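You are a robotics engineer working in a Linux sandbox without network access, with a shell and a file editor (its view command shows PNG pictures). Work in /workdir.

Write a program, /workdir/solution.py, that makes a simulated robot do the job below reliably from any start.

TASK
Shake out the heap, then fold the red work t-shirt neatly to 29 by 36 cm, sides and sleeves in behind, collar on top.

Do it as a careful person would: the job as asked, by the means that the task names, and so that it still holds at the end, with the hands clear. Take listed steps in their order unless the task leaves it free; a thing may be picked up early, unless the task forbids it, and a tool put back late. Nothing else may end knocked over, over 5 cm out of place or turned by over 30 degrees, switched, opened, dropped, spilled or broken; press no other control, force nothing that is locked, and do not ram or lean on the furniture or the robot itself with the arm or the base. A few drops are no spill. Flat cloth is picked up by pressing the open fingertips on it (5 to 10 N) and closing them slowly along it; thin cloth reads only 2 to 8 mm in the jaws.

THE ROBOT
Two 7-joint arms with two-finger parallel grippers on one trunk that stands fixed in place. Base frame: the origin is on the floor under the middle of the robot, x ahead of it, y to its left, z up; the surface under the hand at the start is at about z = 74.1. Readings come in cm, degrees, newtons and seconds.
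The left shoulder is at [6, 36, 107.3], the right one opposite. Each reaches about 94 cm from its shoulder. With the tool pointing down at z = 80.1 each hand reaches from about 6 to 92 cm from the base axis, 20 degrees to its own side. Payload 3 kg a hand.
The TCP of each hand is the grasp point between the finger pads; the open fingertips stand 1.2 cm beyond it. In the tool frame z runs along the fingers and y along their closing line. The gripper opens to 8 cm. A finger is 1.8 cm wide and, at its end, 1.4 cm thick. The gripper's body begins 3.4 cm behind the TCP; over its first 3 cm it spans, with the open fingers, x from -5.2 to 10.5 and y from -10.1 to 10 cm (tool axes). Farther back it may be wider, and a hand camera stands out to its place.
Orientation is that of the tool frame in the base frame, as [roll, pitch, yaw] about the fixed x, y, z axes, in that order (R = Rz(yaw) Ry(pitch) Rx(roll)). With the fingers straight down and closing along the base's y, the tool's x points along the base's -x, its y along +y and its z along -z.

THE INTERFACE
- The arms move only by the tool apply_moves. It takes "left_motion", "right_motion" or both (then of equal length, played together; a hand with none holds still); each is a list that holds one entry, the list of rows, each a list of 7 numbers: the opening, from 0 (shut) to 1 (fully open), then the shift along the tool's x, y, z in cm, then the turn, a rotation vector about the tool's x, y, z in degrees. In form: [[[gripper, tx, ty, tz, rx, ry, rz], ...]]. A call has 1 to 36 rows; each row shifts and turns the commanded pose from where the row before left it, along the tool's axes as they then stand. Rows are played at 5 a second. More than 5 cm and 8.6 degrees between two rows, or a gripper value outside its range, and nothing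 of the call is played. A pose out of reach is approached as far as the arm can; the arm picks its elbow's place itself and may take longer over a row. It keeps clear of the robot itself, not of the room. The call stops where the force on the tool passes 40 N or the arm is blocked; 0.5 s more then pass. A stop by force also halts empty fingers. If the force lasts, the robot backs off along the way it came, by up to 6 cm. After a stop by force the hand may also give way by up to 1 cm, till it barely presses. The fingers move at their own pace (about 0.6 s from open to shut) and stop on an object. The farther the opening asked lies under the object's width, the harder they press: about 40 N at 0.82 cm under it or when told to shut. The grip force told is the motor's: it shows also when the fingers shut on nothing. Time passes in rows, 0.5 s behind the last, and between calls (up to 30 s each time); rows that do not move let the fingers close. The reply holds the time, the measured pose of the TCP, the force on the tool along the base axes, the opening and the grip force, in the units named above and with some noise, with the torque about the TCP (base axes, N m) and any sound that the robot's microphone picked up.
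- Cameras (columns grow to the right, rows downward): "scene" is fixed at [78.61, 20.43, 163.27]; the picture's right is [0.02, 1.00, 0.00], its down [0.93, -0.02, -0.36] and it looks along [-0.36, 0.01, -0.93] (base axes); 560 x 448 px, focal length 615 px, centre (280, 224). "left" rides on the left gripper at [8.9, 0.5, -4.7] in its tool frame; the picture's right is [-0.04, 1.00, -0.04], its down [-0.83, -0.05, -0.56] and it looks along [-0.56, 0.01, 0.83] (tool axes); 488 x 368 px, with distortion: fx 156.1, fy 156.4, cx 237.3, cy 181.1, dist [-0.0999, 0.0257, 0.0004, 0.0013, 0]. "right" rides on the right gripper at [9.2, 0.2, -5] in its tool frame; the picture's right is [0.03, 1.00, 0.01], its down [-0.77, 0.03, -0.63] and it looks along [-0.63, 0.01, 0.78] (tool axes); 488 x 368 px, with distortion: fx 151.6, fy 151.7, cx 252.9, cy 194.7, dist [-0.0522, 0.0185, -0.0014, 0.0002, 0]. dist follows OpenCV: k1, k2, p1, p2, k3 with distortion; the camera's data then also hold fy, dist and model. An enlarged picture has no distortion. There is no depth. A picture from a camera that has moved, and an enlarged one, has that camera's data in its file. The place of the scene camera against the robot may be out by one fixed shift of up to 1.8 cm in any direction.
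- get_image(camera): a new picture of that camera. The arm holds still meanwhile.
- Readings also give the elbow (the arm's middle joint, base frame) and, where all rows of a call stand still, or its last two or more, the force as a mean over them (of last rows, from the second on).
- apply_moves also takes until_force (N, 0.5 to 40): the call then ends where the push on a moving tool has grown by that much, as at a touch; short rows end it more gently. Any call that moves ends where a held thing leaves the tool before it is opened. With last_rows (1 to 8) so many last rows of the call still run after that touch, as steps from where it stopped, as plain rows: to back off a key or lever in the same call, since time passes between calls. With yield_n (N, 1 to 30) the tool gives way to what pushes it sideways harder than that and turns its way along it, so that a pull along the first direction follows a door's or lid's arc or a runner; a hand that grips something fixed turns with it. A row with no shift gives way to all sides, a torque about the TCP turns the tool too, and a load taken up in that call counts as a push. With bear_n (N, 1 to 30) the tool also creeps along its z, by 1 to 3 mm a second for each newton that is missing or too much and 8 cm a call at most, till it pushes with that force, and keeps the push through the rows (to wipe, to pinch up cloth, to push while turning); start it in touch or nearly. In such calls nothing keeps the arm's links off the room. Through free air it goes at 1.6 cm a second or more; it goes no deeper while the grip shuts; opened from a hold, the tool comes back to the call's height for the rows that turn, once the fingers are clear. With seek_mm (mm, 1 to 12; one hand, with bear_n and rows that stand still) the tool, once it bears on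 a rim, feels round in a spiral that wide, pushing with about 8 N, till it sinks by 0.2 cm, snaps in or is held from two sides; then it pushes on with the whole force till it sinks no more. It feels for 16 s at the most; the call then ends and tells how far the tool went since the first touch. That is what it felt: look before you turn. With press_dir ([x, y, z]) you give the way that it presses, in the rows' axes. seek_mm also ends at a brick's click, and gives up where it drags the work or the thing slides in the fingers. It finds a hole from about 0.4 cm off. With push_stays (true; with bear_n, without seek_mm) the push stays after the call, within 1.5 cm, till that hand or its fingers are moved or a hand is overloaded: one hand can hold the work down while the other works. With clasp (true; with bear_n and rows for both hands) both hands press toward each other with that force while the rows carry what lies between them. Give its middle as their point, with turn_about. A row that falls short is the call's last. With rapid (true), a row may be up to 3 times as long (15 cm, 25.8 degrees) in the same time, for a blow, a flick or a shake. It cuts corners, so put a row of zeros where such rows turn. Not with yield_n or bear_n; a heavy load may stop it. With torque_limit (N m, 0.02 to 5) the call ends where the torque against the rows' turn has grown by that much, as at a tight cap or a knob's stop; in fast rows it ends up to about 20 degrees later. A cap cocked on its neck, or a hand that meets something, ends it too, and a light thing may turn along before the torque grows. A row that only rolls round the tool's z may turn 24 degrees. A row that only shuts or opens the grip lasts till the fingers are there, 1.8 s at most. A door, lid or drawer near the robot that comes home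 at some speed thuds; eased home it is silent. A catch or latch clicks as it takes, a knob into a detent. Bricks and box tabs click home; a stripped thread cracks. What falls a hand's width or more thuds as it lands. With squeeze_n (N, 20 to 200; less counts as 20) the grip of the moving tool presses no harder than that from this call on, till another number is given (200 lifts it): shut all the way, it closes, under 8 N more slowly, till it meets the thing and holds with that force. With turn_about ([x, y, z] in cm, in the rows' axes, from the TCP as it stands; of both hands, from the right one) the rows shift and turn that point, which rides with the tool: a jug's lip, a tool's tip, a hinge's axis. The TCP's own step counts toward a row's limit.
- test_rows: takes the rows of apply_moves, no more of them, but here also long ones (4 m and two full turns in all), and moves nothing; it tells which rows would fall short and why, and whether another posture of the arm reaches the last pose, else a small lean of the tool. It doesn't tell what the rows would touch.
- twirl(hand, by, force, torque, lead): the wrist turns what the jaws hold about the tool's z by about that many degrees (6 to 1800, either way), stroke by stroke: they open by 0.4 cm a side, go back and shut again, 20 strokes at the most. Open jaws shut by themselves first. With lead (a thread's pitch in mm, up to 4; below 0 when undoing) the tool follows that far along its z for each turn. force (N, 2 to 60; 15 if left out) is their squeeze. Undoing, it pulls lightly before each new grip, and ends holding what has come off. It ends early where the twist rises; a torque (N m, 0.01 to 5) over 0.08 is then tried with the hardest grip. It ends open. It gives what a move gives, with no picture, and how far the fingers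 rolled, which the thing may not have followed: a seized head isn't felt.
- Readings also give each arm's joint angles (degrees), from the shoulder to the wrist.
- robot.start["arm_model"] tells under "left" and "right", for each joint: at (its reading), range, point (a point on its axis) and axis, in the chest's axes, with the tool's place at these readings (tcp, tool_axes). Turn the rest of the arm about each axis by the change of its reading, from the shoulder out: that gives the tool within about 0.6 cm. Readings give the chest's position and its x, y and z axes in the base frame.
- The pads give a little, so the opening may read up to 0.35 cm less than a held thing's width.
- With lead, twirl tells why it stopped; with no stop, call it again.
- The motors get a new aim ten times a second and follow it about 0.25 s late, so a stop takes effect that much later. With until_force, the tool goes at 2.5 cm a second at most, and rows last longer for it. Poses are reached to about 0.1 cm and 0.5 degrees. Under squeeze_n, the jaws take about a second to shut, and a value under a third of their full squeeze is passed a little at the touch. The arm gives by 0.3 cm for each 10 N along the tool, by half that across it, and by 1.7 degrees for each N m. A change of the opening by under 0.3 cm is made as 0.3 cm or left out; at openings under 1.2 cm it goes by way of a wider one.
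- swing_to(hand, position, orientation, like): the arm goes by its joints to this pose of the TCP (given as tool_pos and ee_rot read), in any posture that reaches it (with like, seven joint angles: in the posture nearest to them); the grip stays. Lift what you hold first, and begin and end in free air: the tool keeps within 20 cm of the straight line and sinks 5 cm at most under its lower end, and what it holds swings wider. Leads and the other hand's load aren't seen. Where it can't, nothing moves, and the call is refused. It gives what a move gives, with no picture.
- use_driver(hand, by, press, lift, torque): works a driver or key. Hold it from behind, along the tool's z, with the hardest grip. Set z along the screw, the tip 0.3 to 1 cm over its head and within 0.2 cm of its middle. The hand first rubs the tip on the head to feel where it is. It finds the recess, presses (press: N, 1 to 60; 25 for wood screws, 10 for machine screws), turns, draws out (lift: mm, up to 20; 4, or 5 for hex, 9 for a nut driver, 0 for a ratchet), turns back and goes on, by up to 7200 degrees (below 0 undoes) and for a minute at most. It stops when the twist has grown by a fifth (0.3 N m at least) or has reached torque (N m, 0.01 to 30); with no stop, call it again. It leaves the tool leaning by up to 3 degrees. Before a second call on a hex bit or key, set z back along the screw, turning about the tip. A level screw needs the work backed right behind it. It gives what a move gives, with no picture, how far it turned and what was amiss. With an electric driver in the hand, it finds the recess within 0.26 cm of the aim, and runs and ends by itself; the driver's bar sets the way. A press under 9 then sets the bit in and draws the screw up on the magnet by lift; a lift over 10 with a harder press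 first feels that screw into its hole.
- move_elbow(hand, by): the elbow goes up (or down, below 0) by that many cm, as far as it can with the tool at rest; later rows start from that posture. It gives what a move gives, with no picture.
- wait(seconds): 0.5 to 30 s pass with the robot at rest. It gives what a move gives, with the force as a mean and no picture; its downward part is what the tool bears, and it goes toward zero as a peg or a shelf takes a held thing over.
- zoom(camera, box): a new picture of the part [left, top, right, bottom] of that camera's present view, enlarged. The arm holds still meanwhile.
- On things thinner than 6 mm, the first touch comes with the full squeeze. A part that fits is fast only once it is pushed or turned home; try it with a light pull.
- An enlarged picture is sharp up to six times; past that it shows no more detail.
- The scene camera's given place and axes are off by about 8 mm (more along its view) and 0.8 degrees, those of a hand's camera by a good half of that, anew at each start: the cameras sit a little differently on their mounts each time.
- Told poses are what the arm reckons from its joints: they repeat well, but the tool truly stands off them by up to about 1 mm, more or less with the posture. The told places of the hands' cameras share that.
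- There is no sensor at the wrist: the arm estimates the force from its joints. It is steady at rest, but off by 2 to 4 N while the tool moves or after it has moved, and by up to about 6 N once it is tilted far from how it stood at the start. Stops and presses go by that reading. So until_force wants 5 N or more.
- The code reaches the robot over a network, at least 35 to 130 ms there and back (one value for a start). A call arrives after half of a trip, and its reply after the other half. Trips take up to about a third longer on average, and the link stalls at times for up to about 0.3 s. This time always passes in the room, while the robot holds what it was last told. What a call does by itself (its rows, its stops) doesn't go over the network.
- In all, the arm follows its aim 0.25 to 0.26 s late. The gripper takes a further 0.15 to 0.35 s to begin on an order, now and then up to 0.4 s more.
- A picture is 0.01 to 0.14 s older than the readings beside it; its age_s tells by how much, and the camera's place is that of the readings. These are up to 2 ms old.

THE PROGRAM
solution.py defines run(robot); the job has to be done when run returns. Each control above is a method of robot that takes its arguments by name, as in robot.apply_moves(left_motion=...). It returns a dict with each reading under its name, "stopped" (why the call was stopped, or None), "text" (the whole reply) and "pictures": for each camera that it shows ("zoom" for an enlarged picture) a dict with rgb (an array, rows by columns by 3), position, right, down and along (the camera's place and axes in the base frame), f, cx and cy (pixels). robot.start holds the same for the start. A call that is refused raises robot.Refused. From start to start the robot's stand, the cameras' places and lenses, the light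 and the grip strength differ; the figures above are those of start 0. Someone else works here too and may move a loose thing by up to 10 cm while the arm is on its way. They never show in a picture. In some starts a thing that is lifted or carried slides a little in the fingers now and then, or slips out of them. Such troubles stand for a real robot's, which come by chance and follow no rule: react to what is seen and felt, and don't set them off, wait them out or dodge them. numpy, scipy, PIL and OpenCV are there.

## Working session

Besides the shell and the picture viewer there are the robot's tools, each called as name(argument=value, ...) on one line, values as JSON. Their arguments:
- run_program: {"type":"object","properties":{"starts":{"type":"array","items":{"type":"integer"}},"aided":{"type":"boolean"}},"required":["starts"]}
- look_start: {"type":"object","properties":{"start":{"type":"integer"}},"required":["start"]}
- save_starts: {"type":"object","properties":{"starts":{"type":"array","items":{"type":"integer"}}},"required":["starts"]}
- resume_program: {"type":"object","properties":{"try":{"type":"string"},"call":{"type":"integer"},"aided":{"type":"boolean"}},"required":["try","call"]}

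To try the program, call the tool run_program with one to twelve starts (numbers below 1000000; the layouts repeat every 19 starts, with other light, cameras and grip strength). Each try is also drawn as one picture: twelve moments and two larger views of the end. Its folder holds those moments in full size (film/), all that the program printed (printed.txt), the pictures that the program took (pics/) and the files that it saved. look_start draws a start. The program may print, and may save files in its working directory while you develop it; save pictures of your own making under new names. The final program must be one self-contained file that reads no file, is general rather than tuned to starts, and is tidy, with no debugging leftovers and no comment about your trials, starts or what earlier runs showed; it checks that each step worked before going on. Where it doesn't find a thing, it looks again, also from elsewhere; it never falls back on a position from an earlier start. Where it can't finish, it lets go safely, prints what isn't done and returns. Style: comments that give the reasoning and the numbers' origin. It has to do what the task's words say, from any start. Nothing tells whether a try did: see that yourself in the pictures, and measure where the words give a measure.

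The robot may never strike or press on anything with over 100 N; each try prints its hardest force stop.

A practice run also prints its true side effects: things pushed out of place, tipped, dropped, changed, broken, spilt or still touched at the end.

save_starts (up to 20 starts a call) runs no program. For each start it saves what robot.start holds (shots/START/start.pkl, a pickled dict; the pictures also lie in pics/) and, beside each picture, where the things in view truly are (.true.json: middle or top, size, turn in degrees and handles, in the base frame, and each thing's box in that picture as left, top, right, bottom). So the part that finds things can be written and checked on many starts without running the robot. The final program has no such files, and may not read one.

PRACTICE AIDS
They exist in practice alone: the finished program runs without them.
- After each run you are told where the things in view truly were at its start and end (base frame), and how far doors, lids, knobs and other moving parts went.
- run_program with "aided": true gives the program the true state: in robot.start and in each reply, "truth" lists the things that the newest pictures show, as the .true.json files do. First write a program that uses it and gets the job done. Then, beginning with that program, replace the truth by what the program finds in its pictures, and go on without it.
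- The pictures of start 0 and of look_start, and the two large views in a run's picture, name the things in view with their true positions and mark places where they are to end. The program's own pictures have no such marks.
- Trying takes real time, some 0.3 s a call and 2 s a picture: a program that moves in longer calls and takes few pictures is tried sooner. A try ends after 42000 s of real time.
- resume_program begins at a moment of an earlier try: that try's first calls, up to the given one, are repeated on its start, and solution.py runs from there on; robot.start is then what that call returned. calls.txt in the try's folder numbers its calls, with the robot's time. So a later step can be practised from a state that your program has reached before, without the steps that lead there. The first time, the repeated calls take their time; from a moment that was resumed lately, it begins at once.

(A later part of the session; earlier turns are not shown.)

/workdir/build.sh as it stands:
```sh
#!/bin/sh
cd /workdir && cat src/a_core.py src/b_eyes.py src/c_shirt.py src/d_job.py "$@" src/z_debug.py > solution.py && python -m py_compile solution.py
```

```bash
cd /workdir && sed -n 270,529p src/d_job.py; cat src/z_debug.py
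```

```text
        return 0.06 + self.steps / 1000

    def shed(self, hand):
        """Makes sure that no cloth has caught on the fingers, lest they drag the shirt off the table.
        Raised and tilted, they stand out against the wall. If red shows on them, they are pointed down and shaken."""
        arms = self.arms
        for yaw in (0, 60, 0):
            arms.swing(hand, [*HOMES[hand], 58], tool(0, 30))
            if not self.eyes.cloth_on(hand):
                self.hands.used.discard(hand)
                return
            pose = {hand: dict(at=np.array([*HOMES[hand], 45.0]), axes=tool(yaw), opening=JAW)}
            arms.move(pose, *self.hands.shake(pose))
        raise Mishap(f"cloth stays on the {hand} hand's fingers")

    def park(self):
        """Takes the right hand out of the way, to where its camera sees what hangs from the left one."""
        frame, place = self.arms.frame, [40, -52, 112]
        if np.linalg.norm(frame.to_base(self.arms.position("right")) - place) > 2:
            self.arms.swing("right", frame.from_base(place), frame.axes.T @ tool(80, 62))

    def lookouts(self, places):
        """Takes the left camera to one place after another. From 65 cm up it sees the table's whole depth;
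        the tool leans because the camera is mounted at a slant."""
        self.park()
        for place in places:
            self.arms.swing("left", [*place, 65], tool(180, 22, 0))
            yield place

    def look(self):
        for hand in sorted(self.hands.used):
            self.shed(hand)
        for _ in self.lookouts([(31, 48), (20, 25), (20, 75)]):
            view = self.eyes.top_view()
            if view.area > LEAST_AREA:
                return view
        raise Mishap("the shirt is not to be seen on the table")

    def find_table(self):
        """Sets the table's axes: its edges by sight, and its height by a touch well clear of the heap."""
        arms = self.arms
        arms.frame = Frame([0, 0, NOMINAL_TOP], 0.0)
        if not any(self.eyes.survey() for _ in self.lookouts([(60, 27), (52, 5), (52, 50)])):
            raise Mishap("no table with a red heap on it is in view")
        view = self.eyes.top_view()
        spot = max([(16, 80), (12, 30)], key=lambda spot: -view.grid.at(view.depth, spot)[0])
        arms.swing("left", [*spot, 22], tool(0))
        arms.move({"left": dict(at=[*spot, TIP + 2.3], opening=JAW)})       # the told height is good to about 1 cm
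        touched = arms.play({"left": dict(at=[*spot, TIP - 2.7])}, step=0.14, until_force=6)
        height = arms.position("left")[2] - TIP
        arms.move({"left": dict(at=[*spot, 22])})
        if not touched or height > 2:
            raise Mishap("the table was not felt where it should be")
        arms.frame.origin[2] += height
        self.table_known = True
        log("TABLE", np.round(arms.frame.origin, 2).tolist(), heading(arms.frame.axes[:, 0]), self.eyes.deep, self.eyes.clutter)

    def loose_grip(self, view):
        """Where to pick the shirt up for a shake. A heap is taken by its sharpest tip, which is likely a corner.
        A shirt that was shaken before is taken by its right end, which hung lowest and so is a corner for sure;
        every fourth time in a row by its far end instead, lest the same tangle come back for ever."""
        grips = sorted((tip(view, direction) for direction in range(0, 360, 10)),
                       key=lambda grip: np.sum(np.linalg.norm(view.points - grip[0], axis=1) < 9))
        if view.area > 1000:        # twice a heap's
            grips.insert(0, tip(view, 0 if self.shakes % 4 == 3 else -90))
        grips = [grip for grip in grips if self.hands.can_pinch({"left": grip})]
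        if not grips:
            raise Mishap("no part of the shirt is in reach")
        return grips[9 * self.mishaps % len(grips)]         # after a mishap, somewhere else

    def side(self, view):
        """Grips for both hands on one side of the shirt, or None if no side lies open and in reach."""
        if view.area < 0.42 * PATTERN_AREA:         # with a single crease it covers about half its area
            return None
        for layout in fit_layouts(view):
            log("  FIT", layout.parameters, "size", round(layout.size, 3), "misfit", round(layout.misfit, 2))
            for side in (1, -1):
                grips = side_grips(view, layout, side)
                if grips and self.hands.can_pinch(grips):
                    mark(view, layout.place(resample(PATTERN, 0.5)), (255, 255, 0), line=True)
                    mark(view, [g[0] for g in grips.values()])
                    return grips
        return None

    def rope(self, grip):
        """Shakes the shirt from one pinch of the left hand, so that it hangs as a rope, and lays that along the
        table with its tail to the right. The hand keeps hold. Returns whether it fell out to its full length."""
        arms, hands = self.arms, self.hands
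        log("ACT rope")
        hands.pinch({"left": grip})
        top = np.array([24.0, 34.0, DIAGONAL + 12])         # clear of the table through the shakes
        pose = hands.holding({"left": top}, step=10)
        start = arms.position("left")
        arms.move({"left": dict(at=start + [0, 0, 4])},
                  hands.holding({"left": [*(0.4 * start + 0.6 * top)[:2], 45]}, step=10), pose, *hands.shake(pose))
        hands.check_hold(["left"])
        length = np.clip(self.eyes.hanging_length(), 35, DIAGONAL)
        log("  HANG", top, "L", round(length, 1))
        # Held anywhere near a corner, it hangs 60 cm or more. A shorter rope is thick, and is laid farther in.
        full = length > 58
        lane, tail = 16 if full else 26, 20
        # Slowly to 20 cm from the table's right edge: should it slip there, it still falls on the table.
        # Then down to the left, and 8 cm farther than it is long, which draws the tail out straight.
        arms.move(hands.holding({"left": [lane + 2, tail, length + 5]}, step=4),
                  hands.holding({"left": [lane - 1, tail + length + 8, 3]}, step=8))
        hands.check_hold(["left"])
        return full

    def shake_out(self, grip):
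        """Ropes the shirt, takes the rope's tail as well and lays the shirt out between the two. As a rule they
        are a sleeve and the opposite corner of the hem, and it then lies flat but for a crease between them."""
        arms, hands = self.arms, self.hands
        self.stage, self.shakes, self.spreads = LOOSE, self.shakes + 1, 0
        if not self.rope(grip):
            hands.release(["left"])
            self.rope(tip(self.look(), -90))
        log("ACT stretch")
        arms.swing("right", [14, 16, 42], tool(45))         # above the tail, to see it
        hands.pinch({"right": tip(self.eyes.top_view("right", Grid((-12, -12), (60, 80))), -90)})
        depth = 48      # of the other sleeve below the diagonal
        width = hands.hang(depth, DIAGONAL + 2, middle=42)
        left = min(12 + width, self.eyes.clutter[1] - 6)
        hands.fling({"left": np.array([7.0, left]), "right": np.array([7.0, left - width])}, along(0), depth)

    def spread(self, grips):
        """Lifts the shirt by one side, shakes it and lays it out with that side along the table's front edge and
        the collar to the left. It comes to lie on its other face."""
        arms, hands = self.arms, self.hands
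        log("ACT spread")
        hands.pinch(grips)
        self.stage, self.shakes, self.spreads = LOOSE, 0, self.spreads + 1
        depth = HEM[0] + SLEEVE[0] - 2.3        # from the grips to the other sleeve's tip
        width = hands.hang(depth, 62, middle=42)
        # The far side, 43 cm on, has to stay within the 79.5 cm that a hand reaches along the table.
        near = {hand: np.clip(arms.shoulder(hand)[0] + 79.5 - 43, 2, 4.5) for hand in HANDS}
        hands.fling({"left": np.array([near["left"], 9 + width]), "right": np.array([near["right"], 9])}, along(0), depth)
        self.stage = SPREAD

    def fold_in_half(self, view, flat):
        """Lifts the shirt by both ends of the line across its middle, turns it by a quarter and lays it down
        from the front: the hem's half comes to lie underneath, the collar on top and toward the robot."""
        hands = self.hands
        log("ACT half_fold")
        share = 1 - (LENGTH + 0.3) / NECK[1]        # the round crease takes up a little cloth
        grips = line_grips(view, (flat.hem + share * flat.length) * along(flat.heading), flat.heading - 90)
        mark(view, [g[0] for g in grips.values()])
        hands.pinch(grips)
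        self.stage = LOOSE
        yaws = {hand: yaw + 90 - grips[hand][1] for hand, yaw in hands.yaws().items()}      # the pleats turn along
        middle = 30     # there both hands reach both sides, and the sleeves are still on the table
        width = hands.hang(LENGTH, span(hands.places()) + 4, middle, yaws)
        ends = {"left": np.array([LENGTH + 3, middle + width / 2]), "right": np.array([LENGTH + 3, middle - width / 2])}
        hands.fling(ends, along(180), LENGTH, yaws)
        self.stage = HALVED

    def tuck(self, packet, side):
        """Folds the left (1) or right (-1) side in behind, sleeve and all: the hands lift its fold line till the
        flap hangs free over the shirt, and lay it back outward, so that the flap lands first and is covered."""
        arms, hands = self.arms, self.hands
        log("ACT tuck", side)
        # The round fold puts the finished edge about 1.3 cm outside the pinched line.
        # The second fold is measured from the first, which makes up for any error in that.
        across = (WIDTH / 2 if side == 1 else WIDTH - packet.sides[1] - SLACK) - 1.3
        # One hand is at the crease, the other well short of the hem (33 cm on), so that both take both halves.
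        points = {hand: packet.origin + [side * across, distance] @ packet.axes for hand, distance in zip(HANDS, (3.0, 24.5))}
        hands.pinch({hand: (points[hand], packet.heading - 180) for hand in HANDS})
        for shift in ([0.6, -1.2], [-0.6, -1.2]):
            if arms.gap("right") < BOTH_HALVES:         # the hem's corner would drop out and lie askew
                log("  AGAIN", arms.gap("right"))
                hands.pinch_again("right", points["right"] + shift @ packet.axes)
        points = hands.places()
        self.stage = LOOSE
        yaw = hands.yaws()["left"]

        def pose(inward, height, **pace):
            left, right = ([*(points[hand] + [-side * inward, taut] @ packet.axes), height + TIP]
                           for hand, taut in zip(HANDS, (-0.5, 0.5)))
            return {"left": hands.carry("left", left, yaw), "right": dict(at=right), **pace}

        # The sleeve hangs 23 cm. Up and down just steeper than 45 degrees, the rest of the shirt is not dragged;
        # the pause at the top lets the flap's swing die down.
        arms.move(pose(1.5, 4), pose(19, 23), pose(23, 24.5, step=2), {"rows": 3},
                  *(pose(*point, step=3) for point in ((17, 17), (9.5, 11), (3.5, 5.5), (0, 1.8))))
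        hands.check_hold(HANDS)
        hands.release(HANDS)
        self.stage = HALF_TUCKED if side == 1 else FOLDED

    def in_order(self, packet):
        """Whether the folds so far are right."""
        off, left, right = self.off, packet.sides[1], packet.sides[-1]
        if self.stage == HALVED:
            shape = min(left, right) > WIDTH / 2 + 4        # there is a flap to tuck on each side
        elif self.stage == HALF_TUCKED:
            shape = abs(left + SLACK - WIDTH / 2) < 1.5 * off * WIDTH
        else:
            # The sloping shoulders and the neck leave 7 percent of the rectangle empty.
            shape = (abs(packet.width - WIDTH) < off * WIDTH and abs(left - right) / 2 < 1.5 * off * WIDTH
                     and packet.fill > 0.93 - off)
        return shape and abs(packet.length - LENGTH) < off * LENGTH

    def step(self):
        """Looks at the shirt and does what comes next. Returns the finished packet, or None if more is to do."""
        self.steps += 1
        if not self.table_known:
            self.find_table()
        view = self.look()
        if self.mishaps >= 3:       # a step that keeps failing is given up for a fresh shake
            return self.shake_out(self.loose_grip(view))
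        if self.stage in (HALVED, HALF_TUCKED, FOLDED):
            packet = Packet(view)
            if view.face_up and self.in_order(packet):
                return packet if self.stage == FOLDED else self.tuck(packet, 1 if self.stage == HALVED else -1)
            print(f"The shirt is {self.stage}, but not neatly ({packet.width:.1f} by {packet.length:.1f} cm): starting again.")
            return self.shake_out(self.loose_grip(view))
        if self.stage == SPREAD and view.face_up and view.area > 0.7 * PATTERN_AREA:
            flat = Flat(view)
            if flat.is_smooth(self.off):
                return self.fold_in_half(view, flat)
        grips = self.side(view)
        if grips is None:
            return self.shake_out(self.loose_grip(view))
        # If a second or third lay is still not smooth, the body is twisted, and holding it by the hem keeps it so.
        # From the shoulder alone it falls straight.
        if self.spreads >= (2 if view.face_up else 3):
            return self.shake_out(grips["left"])
        return self.spread(grips)

    def recover(self):
        """Lets go after a mishap."""
        self.mishaps += 1
        try:
            self.hands.let_go()
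        except Mishap as trouble:
            print(f"While letting go: {trouble}.")

    def stand_clear(self):
        """Takes the left hand from above the shirt to its own side, where it was at the start."""
        start, frame = self.arms.robot.start, self.arms.frame
        try:
            self.arms.swing("left", frame.from_base(start["left_tool_pos"]), frame.axes.T @ turn("xyz", start["left_ee_rot"]))
        except Mishap as trouble:
            print(f"While standing clear: {trouble}.")


def run(robot):
    job, packet = Job(robot), None
    while not packet and job.steps < MOST_STEPS and job.mishaps < 8:
        try:
            packet = job.step()
            job.mishaps = 0
        except Mishap as trouble:
            log("MISHAP", trouble)
            print(f"Letting go and looking again: {trouble}.")
            job.recover()
    portrait(job)
    job.stand_clear()
    if packet:
        print(f"The shirt is folded, collar on top, to {packet.width:.1f} by {packet.length:.1f} cm.")
    else:
        print(f"Not done: the shirt is not neatly folded to {WIDTH:.0f} by {LENGTH:.0f} cm. It is left {job.stage}.")


# ================================================================ DEBUG (development only)
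import time as _time, pickle as _pickle, traceback as _tb
_T0 = _time.time(); _LOG = None; _N = [0]; _TRUTH = [None]; _V = [0]; _ARMS = [None]
def log(*a):
    global _LOG
    if _LOG is None: _LOG = open("log.txt", "w")
    with np.printoptions(precision=1, suppress=True, linewidth=200):
        print(*a, file=_LOG, flush=True)
def _r(v): return np.round(np.asarray(v, float), 1).tolist()
_call = Arms.call
def _dcall(self, name, **kw):
    _ARMS[0] = self
    who = "/".join(f.name for f in _tb.extract_stack()[-6:-1] if not f.name.startswith(("_", "<")) and f.name not in ("run", "move", "colours"))
    try:
        rep = _call(self, name, **kw)
    except Exception as e:
        log("REFUSED", name, who, e); raise
    _N[0] += 1
    s = self.state
    opts = {k: v for k, v in kw.items() if not k.endswith("motion") and k not in ("position", "orientation", "like")}
    n = [len(v[0]) for k, v in kw.items() if k.endswith("motion")]
    log(f"[{_N[0]}] {name} {who} {n} {opts} t={s['t']:.1f} real={_time.time()-_T0:.0f}", ("STOP " + rep["stopped"]) if rep.get("stopped") else "")
    extra = [l for l in rep["text"].split("\n") if not l.startswith(("t:", "left_", "right_", "chest", "left joints", "right joints", "stopped", "stops so far", "taken"))]
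    if extra and name != "zoom": log("     TEXT", extra)
    if name in ("apply_moves", "swing_to", "wait"):
        for h in HANDS:
            if h + "_motion" in kw or kw.get("hand") == h:
                log("     ", h[0], _r(self.position(h)), "F", s[h + "_ft_force"], "gap", s[h + "_finger_gap"], "q", [int(q) for q in s[h + "_joint angles"]])
    for t in rep.get("truth", []) or []:
        if "shirt" in t["name"]:
            d = dict(c=_r(self.frame.from_base(t["own_corners"])), neck=_r(self.frame.from_base(t["neck"])), open=t["lies_open"], k=_r(self.frame.from_base(t["corners"])), top=float(round(t["top_z"] - self.frame.origin[2], 1)),
                     **{k: v for k, v in t.items() if k not in ("own_corners", "neck", "lies_open", "top_z", "name", "box", "centre", "corners")})
            if d != _TRUTH[0]: log("      T", d)
            _TRUTH[0] = d
    return rep
Arms.call = _dcall
_tv = Eyes.top_view
def _dtv(self, *a, **k):
    v = _tv(self, *a, **k); _V[0] += 1; v.name = f"v{_V[0]:02d}_c{_N[0]}"
    log("  VIEW", v.name, "area", round(v.area), "pale", round(v.pale.sum() / PX ** 2, 1))
    _pickle.dump(dict(low=v.grid.low, shape=v.grid.shape, rgb=cv2.imencode(".png", v.rgb)[1], cloth=np.packbits(v.cloth), pale=np.packbits(v.pale), truth=_TRUTH[0],
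                      origin=self.arms.frame.origin, axes=self.arms.frame.axes, deep=self.deep, clutter=self.clutter, grey=self.grey), open(v.name + ".pkl", "wb"))
    v.im = v.rgb[..., ::-1].copy()
    cs, _ = cv2.findContours(v.cloth.astype(np.uint8), cv2.RETR_LIST, cv2.CHAIN_APPROX_NONE)
    cv2.drawContours(v.im, cs, -1, (0, 255, 255), 1)
    v.im = np.ascontiguousarray(v.im[::-1, ::-1])
    if _TRUTH[0]:
        for p, l in zip(_TRUTH[0]["c"] + [_TRUTH[0]["neck"]], ["h0", "h1", "s2", "s3", "n"]): mark(v, [p[:2]], (255, 255, 255), l)
    mark(v, [[self.deep, 0], [0, 0], [0, 130]], (255, 128, 0), line=True)
    mark(v, [[self.deep, self.clutter[1]], self.clutter, [self.clutter[0], 130]], (255, 128, 0), line=True)
    return v
Eyes.top_view = _dtv
def mark(v, pts, col=(255, 0, 255), label=None, line=False):
    if not hasattr(v, "im"): return
    px = [(int(v.grid.shape[1] - 1 - (p[1] - v.grid.low[1]) * PX), int(v.grid.shape[0] - 1 - (p[0] - v.grid.low[0]) * PX)) for p in pts]
    if line: cv2.polylines(v.im, [np.array(px, np.int32)], False, col, 1)
    else:
        for p in px: cv2.circle(v.im, p, 3, col, -1)
    if label: cv2.putText(v.im, label, (px[0][0] + 4, px[0][1] - 4), 0, 0.5, col, 1)
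    cv2.imwrite(v.name + ".jpg", v.im)
def portrait(job):
    a = job.arms
    a.swing("left", [14, 52, 30], tool(-70, 10))
    cv2.imwrite("portrait.jpg", a.call("zoom", camera="left", box=[90, 20, 400, 250])["pictures"]["zoom"]["rgb"][..., ::-1])
_run = run
def run(robot):
    try:
        _run(robot)
    except Exception:
        log(_tb.format_exc()); print(_tb.format_exc()[-400:])
    print("real", round(_time.time() - _T0))
_step = Job.step
def _dstep(self):
    if _time.time() - _T0 > LIMIT + {LOOSE: 0, SPREAD: 900}.get(self.stage, 2500):
        self.look(); self.steps = 999; return None
    return _step(self)
Job.step = _dstep
LIMIT = 9000
```

```bash
cd /workdir && ./build.sh && cat tools/mock.py && ls runs/014_start101/*.pkl
```

```text
"""Kinematic dry run: python tools/mock.py view.pkl[:folds[:opened]] ..."""
import sys,time; sys.path.insert(0,'/workdir/tools')
from offline import *
from scipy.spatial.transform import Rotation as Rot
g=load_src('src/a_core.py','src/b_eyes.py','src/c_shirt.py','src/d_job.py')
np.set_printoptions(precision=1,suppress=True,linewidth=200)
VERB='-v' in sys.argv
class R:
    class Refused(Exception): pass
    def __init__(s):
        s.start=pickle.load(open('/workdir/shots/0/start.pkl','rb')); s.s={k:v for k,v in s.start.items() if k!='pictures'}; s.s['stopped']=None
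    def swing_to(s,hand,position,orientation,like=None):
        s.s[hand+'_tool_pos']=position; s.s[hand+'_ee_rot']=orientation; return dict(s.s)
    def wait(s,**k): return dict(s.s)
    def apply_moves(s,**k):
        for h in ('left','right'):
            if h+'_motion' in k:
                p=np.array(s.s[h+'_tool_pos'],float); M=g['turn']('xyz',s.s[h+'_ee_rot']); sp=[];near=[]
                for r in k[h+'_motion'][0]:
                    f=3 if k.get('rapid') else 1
                    assert np.linalg.norm(r[1:4])<=5*f and np.linalg.norm(r[4:])<=8.6*f and 0<=r[0]<=1,r
                    p=p+M@r[1:4]; M=M@Rot.from_rotvec(r[4:],degrees=True).as_matrix()
                    a=s.arms; q=a.frame.from_base(p); sp.append(a.spare_reach(h,q,a.frame.axes.T@M)); near.append(np.linalg.norm((q-a.shoulder(h))[:2]))
                s.s[h+'_tool_pos']=p.tolist(); s.s[h+'_ee_rot']=Rot.from_matrix(M).as_euler('xyz',degrees=True).tolist(); s.s[h+'_finger_gap']=max(r[0]*8,0.35)
                if VERB or min(sp)<0 or min(near)<24: print('   ',h[0],len(sp),q,'lean %.0f'%np.degrees(np.arccos(min(1,-M[2,2]))),'spare %.1f near %.0f'%(min(sp),min(near)))
        return dict(s.s)
for arg in sys.argv[1:]:
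    if arg=='-v': continue
    f,*st=arg.split(':'); v=load_view(g,f); r=R(); job=g['Job'](r); r.arms=job.arms
    job.arms.frame=g['Frame'](v.d['origin'],g['heading'](v.d['axes'][:,0])); e=job.eyes
    e.deep,e.clutter,e.grid=v.d['deep'],np.array([29,94.]),v.grid
    e.top_view=lambda *a,**k: v; e.cloth_on=lambda h: False
    e.hanging_length=lambda *a: 77.; job.table_known=True; job.spreads=2; job.steps=5
    t=time.time(); print(f,'sh',job.arms.shoulder('left')[:2],job.arms.shoulder('right')[:2],round(time.time()-t,1))
    if st: job.stage=g[["SPREAD","HALVED","HALF_TUCKED","FOLDED"][int(st[0])]]
    try: job.step()
    except g['Mishap'] as m: print('MISHAP',m); job.recover()

    job.recover(); job.look()
runs/014_start101/v01_c4.pkl
runs/014_start101/v02_c10.pkl
runs/014_start101/v03_c22.pkl
runs/014_start101/v04_c36.pkl
runs/014_start101/v05_c51.pkl
runs/014_start101/v06_c66.pkl
runs/014_start101/v07_c82.pkl
runs/014_start101/v08_c95.pkl
runs/014_start101/v09_c108.pkl
```

```bash
cd /workdir && d=runs/014_start101; python tools/mock.py -v $d/v02_c10.pkl | head -70; python tools/mock.py $d/v04_c36.pkl $d/v06_c66.pkl:0 $d/v07_c82.pkl:1 $d/v08_c95.pkl:2 $d/v09_c108.pkl:3 | grep -v LAY; python tools/mock.py runs/018_start*/v02*.pkl | grep -v LAY | grep -v -e ACT -e HANG -e TAUT
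```

```text
runs/014_start101/v02_c10.pkl sh [-27.8  53.5] [-22.1 -18.3] 0.0
ACT rope
    l 3 [24.2 34.5 10.2] lean 0 spare 23.3 near 55
    l 2 [24.2 34.5  2.1] lean 0 spare 22.1 near 55
    l 3 [24.2 34.5  1.2] lean 0 spare 21.9 near 55
  BARE ['left']
    l 1 [24.2 34.5  1.4] lean 0 spare 21.9 near 55
    l 3 [24.2 34.5  1.4] lean 0 spare 21.9 near 55
    l 20 [24. 34. 92.] lean 64 spare 2.5 near 55
  HANG [24. 34. 92.] L 77.0
    l 20 [ 15. 105.   3.] lean 0 spare 3.6 near 45
ACT stretch
    r 3 [24.2 34.5 10.2] lean 0 spare 8.4 near 70
    r 2 [24.2 34.5  2.1] lean 0 spare 7.6 near 70
    r 3 [24.2 34.5  1.2] lean 0 spare 7.4 near 70
  BARE ['right']
    r 1 [24.2 34.5  1.4] lean 0 spare 7.4 near 70
    r 3 [24.2 34.5  1.4] lean 0 spare 7.4 near 70
    l 11 [22.  76.5 62. ] lean 34 spare 11.5 near 55
    r 11 [22.   7.5 62. ] lean 34 spare 8.1 near 51
    l 13 [22. 83. 62.] lean 34 spare 14.1 near 55
    r 13 [22.  1. 62.] lean 34 spare 18.8 near 48
  TAUT 69.1 82.0
    l 9 [22.  82.3 62. ] lean 34 spare 14.4 near 57
    r 9 [22.   1.8 62. ] lean 34 spare 20.2 near 48
    LAY [53.5 88.  55.7 77.7] [56.5  7.5 55.7 47.7]
    LAY [54.5 88.  50.2 69.7] [55.   7.5 50.2 34.7]
    LAY [53.  88.  42.7 51.7] [53.   7.5 42.7 21.7]
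    LAY [44.6 88.  35.1 33.7] [44.6  7.5 35.1  7.1]
    LAY [36.2 88.  27.6 15.7] [36.2  7.5 27.6  0. ]
    LAY [27.8 88.  20.1  0. ] [27.8  7.5 20.1  0. ]
    LAY [19.4 88.  12.5  0. ] [19.4  7.5 12.5  0. ]
    LAY [11. 88.  5.  0.] [11.   7.5  5.   0. ]
    LAY [ 7.  88.   2.2  0. ] [7.  7.5 2.2 0. ]
    l 13 [ 7.  88.   2.2] lean 0 spare 1.6 near 49
    r 13 [7.  7.5 2.2] lean 0 spare 1.7 near 39
    l 1 [ 7.  88.   2.2] lean 0 spare 28.3 near 49
    r 1 [7.  7.5 2.2] lean 0 spare 37.9 near 39
    l 5 [ 7. 88. 18.] lean 0 spare 28.9 near 49
    r 5 [ 7.8  8.3 18. ] lean 0 spare 38.5 near 39
    l 1 [ 7. 88. 18.] lean 0 spare 29.6 near 49
    r 1 [ 7.8  8.3 18. ] lean 0 spare 38.5 near 40
    l 4 [ 7. 88. 18.] lean 0 spare 28.7 near 49
    r 4 [ 7.8  8.3 18. ] lean 0 spare 37.4 near 40
    l 6 [26. 62. 35.] lean 7 spare 22.3 near 48
    r 6 [22. 22. 35.] lean 7 spare 17.5 near 43
runs/014_start101/v04_c36.pkl sh [-27.8  53.5] [-22.1 -18.3] 0.0
  FIT [ 25.7  18.9 110.7   0.9   2.5  -4.6] size 0.873 misfit 0.4
ACT rope
  BARE ['left']
  HANG [24. 34. 92.] L 77.0
ACT stretch
  BARE ['right']
  TAUT 90.0 92.0
runs/014_start101/v06_c66.pkl sh [-27.8  53.5] [-22.1 -18.3] 0.0
  FLAT [ 8.1 88.9 65.7 46.3  0.9] 0.886
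ACT half_fold
  BARE ['left', 'right']
  TAUT 39.5 45.5
runs/014_start101/v07_c82.pkl sh [-27.8  53.5] [-22.1 -18.3] 0.0
  PACKET [40.8 31.1] [179.1  34.8  50.   23.3  25.5] fill 0.9
ACT tuck 1
  BARE ['left', 'right']
  AGAIN 0.35
  BARE ['right']
  AGAIN 0.35
  BARE ['right']
runs/014_start101/v08_c95.pkl sh [-27.8  53.5] [-22.1 -18.3] 0.0
  PACKET [41.2 32.4] [179.4  35.   38.9  13.6  25.2] fill 0.92
ACT tuck -1
  BARE ['left', 'right']
  AGAIN 0.35
  BARE ['right']
  AGAIN 0.35
  BARE ['right']
runs/014_start101/v09_c108.pkl sh [-27.8  53.5] [-22.1 -18.3] 0.0
  PACKET [41.5 30.5] [180.   34.5  28.4  15.   13.8] fill 0.94
runs/018_start100/v02_c10.pkl sh [-21.   52.4] [-26.6 -19.3] 0.0
  BARE ['left']
  BARE ['right']
runs/018_start102/v02_c10.pkl sh [-24.1  52.7] [-27.9 -19.2] 0.0
  BARE ['left']
  BARE ['right']
runs/018_start103/v02_c10.pkl sh [-24.7  52.4] [-21.5 -19.5] 0.0
  BARE ['left']
  BARE ['right']
runs/018_start106/v02_c10.pkl sh [-27.8  51. ] [-19.  -20.4] 0.0
  BARE ['left']
  BARE ['right']
runs/018_start107/v02_c10.pkl sh [-30.7  51.3] [-18.2 -19.6] 0.0
  BARE ['left']
  BARE ['right']
runs/018_start112/v02_c10.pkl sh [-27.6  56.2] [-18.2 -15.2] 0.0
  BARE ['left']
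  BARE ['right']
runs/018_start114/v02_c10.pkl sh [-27.4  54.7] [-22.4 -17.1] 0.0
  BARE ['left']
  BARE ['right']
runs/018_start119/v02_c10.pkl sh [-22.8  50.4] [-27.8 -21.4] 0.0
  BARE ['left']
  BARE ['right']
runs/018_start14/v02_c10.pkl sh [-29.1  54. ] [-20.9 -17.5] 0.0
  BARE ['left']
  BARE ['right']
runs/018_start2/v02_c10.pkl sh [-32.2  49.9] [-20.9 -21.2] 0.0
  BARE ['left']
  BARE ['right']
runs/018_start6/v02_c10.pkl sh [-27.8  55. ] [-22.1 -16.8] 0.0
  BARE ['left']
  BARE ['right']
runs/018_start9/v02_c10.pkl sh [-29.9  53.4] [-16.1 -17.3] 0.0
  BARE ['left']
  BARE ['right']
```

```bash
cd /workdir && cat > tools/final.py <<'EOF'
"""Builds the tidy solution: src without the development lines."""
import ast, re, sys, builtins
out = sys.argv[1] if len(sys.argv) > 1 else '/workdir/solution.py'
text = ''.join(open(f'/workdir/src/{n}.py').read() for n in ('a_core', 'b_eyes', 'c_shirt', 'd_job'))
lines = [l for l in text.split('\n') if not re.match(r'\s*(log|mark|portrait)\(', l)]
text = '\n'.join(lines)
tree = ast.parse(text)
loads = {n.id for n in ast.walk(tree) if isinstance(n, ast.Name) and isinstance(n.ctx, ast.Load)}
attrs = {n.attr for n in ast.walk(tree) if isinstance(n, ast.Attribute) and isinstance(n.ctx, ast.Load)}
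stores = {n.id for n in ast.walk(tree) if isinstance(n, ast.Name) and isinstance(n.ctx, ast.Store)}
defs = {n.name for n in ast.walk(tree) if isinstance(n, (ast.FunctionDef, ast.ClassDef))}
args = {a.arg for n in ast.walk(tree) if isinstance(n, ast.arguments) for a in n.args + n.kwonlyargs + [x for x in (n.vararg, n.kwarg) if x]}
imports = {(a.asname or a.name) for n in ast.walk(tree) if isinstance(n, (ast.Import, ast.ImportFrom)) for a in n.names}
handlers = {n.name for n in ast.walk(tree) if isinstance(n, ast.ExceptHandler)}
print('undefined', loads - stores - defs - args - imports - handlers - set(dir(builtins)))
print('unused names', (stores | defs | imports) - loads - attrs - {'_', 'run', '__init__'})
print('unused attributes', {n.attr for n in ast.walk(tree) if isinstance(n, ast.Attribute) and isinstance(n.ctx, ast.Store)} - attrs)
for f in ast.walk(tree):
    if isinstance(f, ast.FunctionDef):
        s = {n.id for n in ast.walk(f) if isinstance(n, ast.Name) and isinstance(n.ctx, ast.Store)} | {a.arg for a in f.args.args}
        l = {n.id for n in ast.walk(f) if isinstance(n, ast.Name) and isinstance(n.ctx, ast.Load)}
        if s - l - {'_'}: print('unused in', f.name, s - l - {'_'})
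print('lines', len(lines), 'longest', max(map(len, lines)), 'over 125:', sum(len(l) > 125 for l in lines))
open(out, 'w').write(text)
EOF
python tools/final.py /tmp/final.py; cp -r src exp/src_v8; ./build.sh; tail -3 solution.py
```

```text
undefined set()
unused names set()
unused attributes {'rgb'}
unused in shake {'self'}
lines 1063 longest 127 over 125: 5
    return _step(self)
Job.step = _dstep
LIMIT = 9000
```

run_program(starts=[200,201,202,203,204,205,206,207,208,209,210,211], aided=true)

```text
start 200: the program ran to its end; ended at 490 s after 183 calls; force stops 0; side effects: none; picture: runs/019_start200/film.png
truly, at the start (base frame, cm): red work t-shirt middle [52.4, 36.6, 77.5], its own corners (two of the hem, then the upper outer ends) [[46.0, 41.0, 74.0], [51.5, 30.6, 74.8], [41.0, 39.4, 74.9], [61.8, 49.8, 73.7]], the middle of its top edge [57.1, 29.7, 73.9], 15% lying open
truly, at the end (base frame, cm): red work t-shirt middle [51.7, 25.1, 74.9], its own corners (two of the hem, then the upper outer ends) [[39.6, 22.4, 73.8], [36.9, 26.0, 73.8], [46.1, 20.9, 73.7], [50.2, 29.0, 74.3]], the middle of its top edge [34.1, 19.1, 73.8], 29% lying open
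The shirt is folded, collar on top, to 29.3 by 35.8 cm.
real 5532

start 201: the program ran to its end; ended at 886 s after 358 calls; force stops 0; side effects: none; picture: runs/019_start201/film.png
truly, at the start (base frame, cm): red work t-shirt middle [66.0, 22.7, 78.3], its own corners (two of the hem, then the upper outer ends) [[66.3, 32.0, 74.3], [67.7, 21.4, 74.1], [54.5, 32.1, 75.1], [72.7, 28.8, 74.0]], the middle of its top edge [61.7, 12.2, 74.4], 12% lying open
truly, at the end (base frame, cm): red work t-shirt middle [49.1, 29.4, 74.6], its own corners (two of the hem, then the upper outer ends) [[34.3, -6.5, 74.1], [61.7, 18.1, 74.5], [44.1, 68.6, 75.3], [71.1, 7.7, 74.1]], the middle of its top edge [67.0, 45.1, 74.1], 55% lying open
The shirt is folded but for one side, but not neatly (42.7 by 33.4 cm): starting again.
Not done: the shirt is not neatly folded to 29 by 36 cm. It is left loose.
real 9320

start 202: the program ran to its end; ended at 292 s after 115 calls; force stops 0; side effects: none; picture: runs/019_start202/film.png
truly, at the start (base frame, cm): red work t-shirt middle [67.7, 19.2, 77.5], its own corners (two of the hem, then the upper outer ends) [[68.5, 28.5, 73.5], [69.3, 17.8, 73.3], [56.7, 29.2, 74.3], [74.7, 24.9, 73.2]], the middle of its top edge [62.7, 8.9, 73.6], 12% lying open
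truly, at the end (base frame, cm): red work t-shirt middle [56.3, 4.7, 74.3], its own corners (two of the hem, then the upper outer ends) [[43.0, 2.5, 73.3], [43.3, 11.2, 73.3], [51.0, 0.3, 73.2], [51.5, 5.3, 74.0]], the middle of its top edge [37.8, 8.6, 73.3], 30% lying open
The shirt is folded, collar on top, to 29.9 by 37.5 cm.
real 3024

start 203: the program ran to its end; ended at 955 s after 400 calls; force stops 0; side effects: none; picture: runs/019_start203/film.png
truly, at the start (base frame, cm): red work t-shirt middle [56.9, 38.6, 77.0], its own corners (two of the hem, then the upper outer ends) [[58.2, 25.9, 73.8], [53.5, 35.9, 73.6], [66.9, 38.7, 73.7], [50.2, 27.9, 73.5]], the middle of its top edge [51.9, 51.2, 73.5], 15% lying open
truly, at the end (base frame, cm): red work t-shirt middle [54.0, 21.1, 74.5], its own corners (two of the hem, then the upper outer ends) [[39.7, 16.2, 73.8], [39.6, 24.0, 73.5], [48.4, 17.6, 73.5], [52.4, 24.5, 75.0]], the middle of its top edge [36.1, 17.9, 73.6], 29% lying open
The shirt is folded, but not neatly (32.2 by 35.8 cm): starting again.
The shirt is folded, collar on top, to 29.2 by 35.5 cm.
real 9695

start 204: the program ran to its end; ended at 772 s after 313 calls; force stops 0; side effects: none; picture: runs/019_start204/film.png
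truly, at the start (base frame, cm): red work t-shirt middle [60.6, 23.1, 77.8], its own corners (two of the hem, then the upper outer ends) [[63.2, 10.3, 74.0], [60.5, 23.6, 73.8], [72.7, 30.6, 74.5], [56.8, 13.5, 73.8]], the middle of its top edge [66.3, 34.5, 73.9], 12% lying open
truly, at the end (base frame, cm): red work t-shirt middle [59.3, 5.7, 75.1], its own corners (two of the hem, then the upper outer ends) [[44.4, 3.3, 73.8], [45.7, 10.0, 73.8], [52.7, 3.2, 73.8], [55.1, 6.8, 76.0]], the middle of its top edge [41.5, 7.8, 73.8], 29% lying open
The shirt is folded, collar on top, to 29.5 by 35.7 cm.
real 8799

start 205: the program ran to its end; ended at 396 s after 152 calls; force stops 0; side effects: none; picture: runs/019_start205/film.png
truly, at the start (base frame, cm): red work t-shirt middle [53.9, 36.3, 78.0], its own corners (two of the hem, then the upper outer ends) [[56.0, 27.2, 74.0], [51.9, 37.1, 73.8], [67.4, 30.3, 74.8], [49.0, 28.7, 73.7]], the middle of its top edge [55.4, 47.6, 74.1], 12% lying open
truly, at the end (base frame, cm): red work t-shirt middle [52.3, 23.2, 74.8], its own corners (two of the hem, then the upper outer ends) [[38.4, 19.9, 74.1], [37.0, 28.7, 73.8], [48.8, 18.7, 73.7], [49.8, 26.4, 74.1]], the middle of its top edge [35.7, 18.4, 73.8], 26% lying open
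The shirt is folded, collar on top, to 28.0 by 35.5 cm.
real 4201

start 206: the program ran to its end; ended at 1066 s after 408 calls; force stops 0; side effects: none; picture: runs/019_start206/film.png
truly, at the start (base frame, cm): red work t-shirt middle [58.3, 38.4, 78.5], its own corners (two of the hem, then the upper outer ends) [[56.0, 47.5, 74.4], [60.3, 37.7, 74.3], [44.6, 44.3, 75.3], [63.0, 46.2, 74.2]], the middle of its top edge [57.0, 27.1, 74.5], 12% lying open
truly, at the end (base frame, cm): red work t-shirt middle [49.4, 34.1, 74.6], its own corners (two of the hem, then the upper outer ends) [[34.7, -4.8, 75.1], [75.2, 2.2, 74.4], [79.8, 55.6, 74.2], [36.3, 49.1, 75.6]], the middle of its top edge [43.7, 63.8, 74.7], 86% lying open
The shirt is folded in half, but not neatly (49.9 by 33.2 cm): starting again.
Not done: the shirt is not neatly folded to 29 by 36 cm. It is left spread out.
real 10010

start 207: the program ran to its end; ended at 951 s after 404 calls; force stops 0; side effects: none; picture: runs/019_start207/film.png
truly, at the start (base frame, cm): red work t-shirt middle [63.7, 19.2, 78.4], its own corners (two of the hem, then the upper outer ends) [[61.0, 8.2, 74.9], [59.6, 19.2, 74.6], [74.8, 12.7, 75.8], [54.1, 12.0, 74.6]], the middle of its top edge [65.9, 30.0, 74.8], 13% lying open
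truly, at the end (base frame, cm): red work t-shirt middle [50.2, 25.5, 75.5], its own corners (two of the hem, then the upper outer ends) [[39.6, -10.1, 74.7], [55.3, 4.2, 74.7], [46.6, 43.8, 75.6], [74.5, 21.2, 75.5]], the middle of its top edge [61.7, 44.6, 75.1], 46% lying open
Not done: the shirt is not neatly folded to 29 by 36 cm. It is left loose.
real 9192

start 208: the program ran to its end; ended at 300 s after 116 calls; force stops 0; side effects: none; picture: runs/019_start208/film.png
truly, at the start (base frame, cm): red work t-shirt middle [54.7, 36.7, 77.4], its own corners (two of the hem, then the upper outer ends) [[56.8, 27.5, 73.4], [52.7, 37.5, 73.2], [68.2, 30.5, 74.2], [49.8, 29.1, 73.1]], the middle of its top edge [56.3, 48.0, 73.5], 12% lying open
truly, at the end (base frame, cm): red work t-shirt middle [52.0, 21.8, 74.3], its own corners (two of the hem, then the upper outer ends) [[40.3, 15.2, 73.6], [38.7, 25.5, 73.8], [45.4, 16.3, 73.1], [49.2, 24.0, 73.6]], the middle of its top edge [32.7, 18.7, 73.3], 30% lying open
The shirt is folded, collar on top, to 28.7 by 37.3 cm.
real 3590

start 209: the program ran to its end; ended at 580 s after 228 calls; force stops 0; side effects: none; picture: runs/019_start209/film.png
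truly, at the start (base frame, cm): red work t-shirt middle [66.4, 26.1, 77.9], its own corners (two of the hem, then the upper outer ends) [[67.4, 33.2, 74.3], [67.1, 23.2, 74.3], [48.3, 28.9, 74.2], [73.8, 30.1, 74.2]], the middle of its top edge [60.5, 19.2, 74.3], 14% lying open
truly, at the end (base frame, cm): red work t-shirt middle [55.0, 11.3, 75.2], its own corners (two of the hem, then the upper outer ends) [[38.6, 10.2, 74.3], [41.8, 18.3, 74.2], [48.2, 8.8, 74.2], [53.4, 17.5, 75.1]], the middle of its top edge [37.7, 10.0, 74.7], 27% lying open
Letting go and looking again: the right hand holds no cloth.
The shirt is folded, collar on top, to 29.5 by 35.1 cm.
real 5940

start 210: the program ran to its end; ended at 388 s after 153 calls; force stops 0; side effects: none; picture: runs/019_start210/film.png
truly, at the start (base frame, cm): red work t-shirt middle [62.9, 23.5, 78.0], its own corners (two of the hem, then the upper outer ends) [[63.1, 14.1, 74.0], [61.1, 24.7, 73.8], [74.9, 14.7, 74.8], [56.6, 17.0, 73.7]], the middle of its top edge [66.7, 34.2, 74.1], 12% lying open
truly, at the end (base frame, cm): red work t-shirt middle [58.0, 11.0, 75.0], its own corners (two of the hem, then the upper outer ends) [[41.6, 8.5, 75.0], [45.0, 17.4, 73.8], [52.9, 9.3, 73.7], [56.8, 13.7, 74.2]], the middle of its top edge [40.0, 9.5, 74.6], 28% lying open
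The shirt is folded, collar on top, to 29.2 by 35.5 cm.
real 3984

start 211: the program ran to its end; ended at 893 s after 352 calls; force stops 0; side effects: none; picture: runs/019_start211/film.png
truly, at the start (base frame, cm): red work t-shirt middle [69.9, 20.8, 78.2], its own corners (two of the hem, then the upper outer ends) [[70.5, 30.1, 74.2], [71.6, 19.5, 74.0], [58.7, 30.5, 75.0], [76.8, 26.7, 73.9]], the middle of its top edge [65.2, 10.4, 74.3], 12% lying open
truly, at the end (base frame, cm): red work t-shirt middle [60.9, 7.0, 75.3], its own corners (two of the hem, then the upper outer ends) [[63.5, 8.5, 74.4], [49.1, 14.2, 74.0], [53.6, 5.5, 74.2], [56.1, 8.7, 75.2]], the middle of its top edge [41.9, 9.0, 74.0], 27% lying open
Letting go and looking again: a hand fell short of its aim.
The shirt is folded, but not neatly (31.7 by 34.5 cm): starting again.
Letting go and looking again: stopped in row 4 (left hand): the held thing left the tool; the commanded pose is now the measured one.
The shirt is folded, collar on top, to 27.7 by 36.0 cm.
real 8185
```

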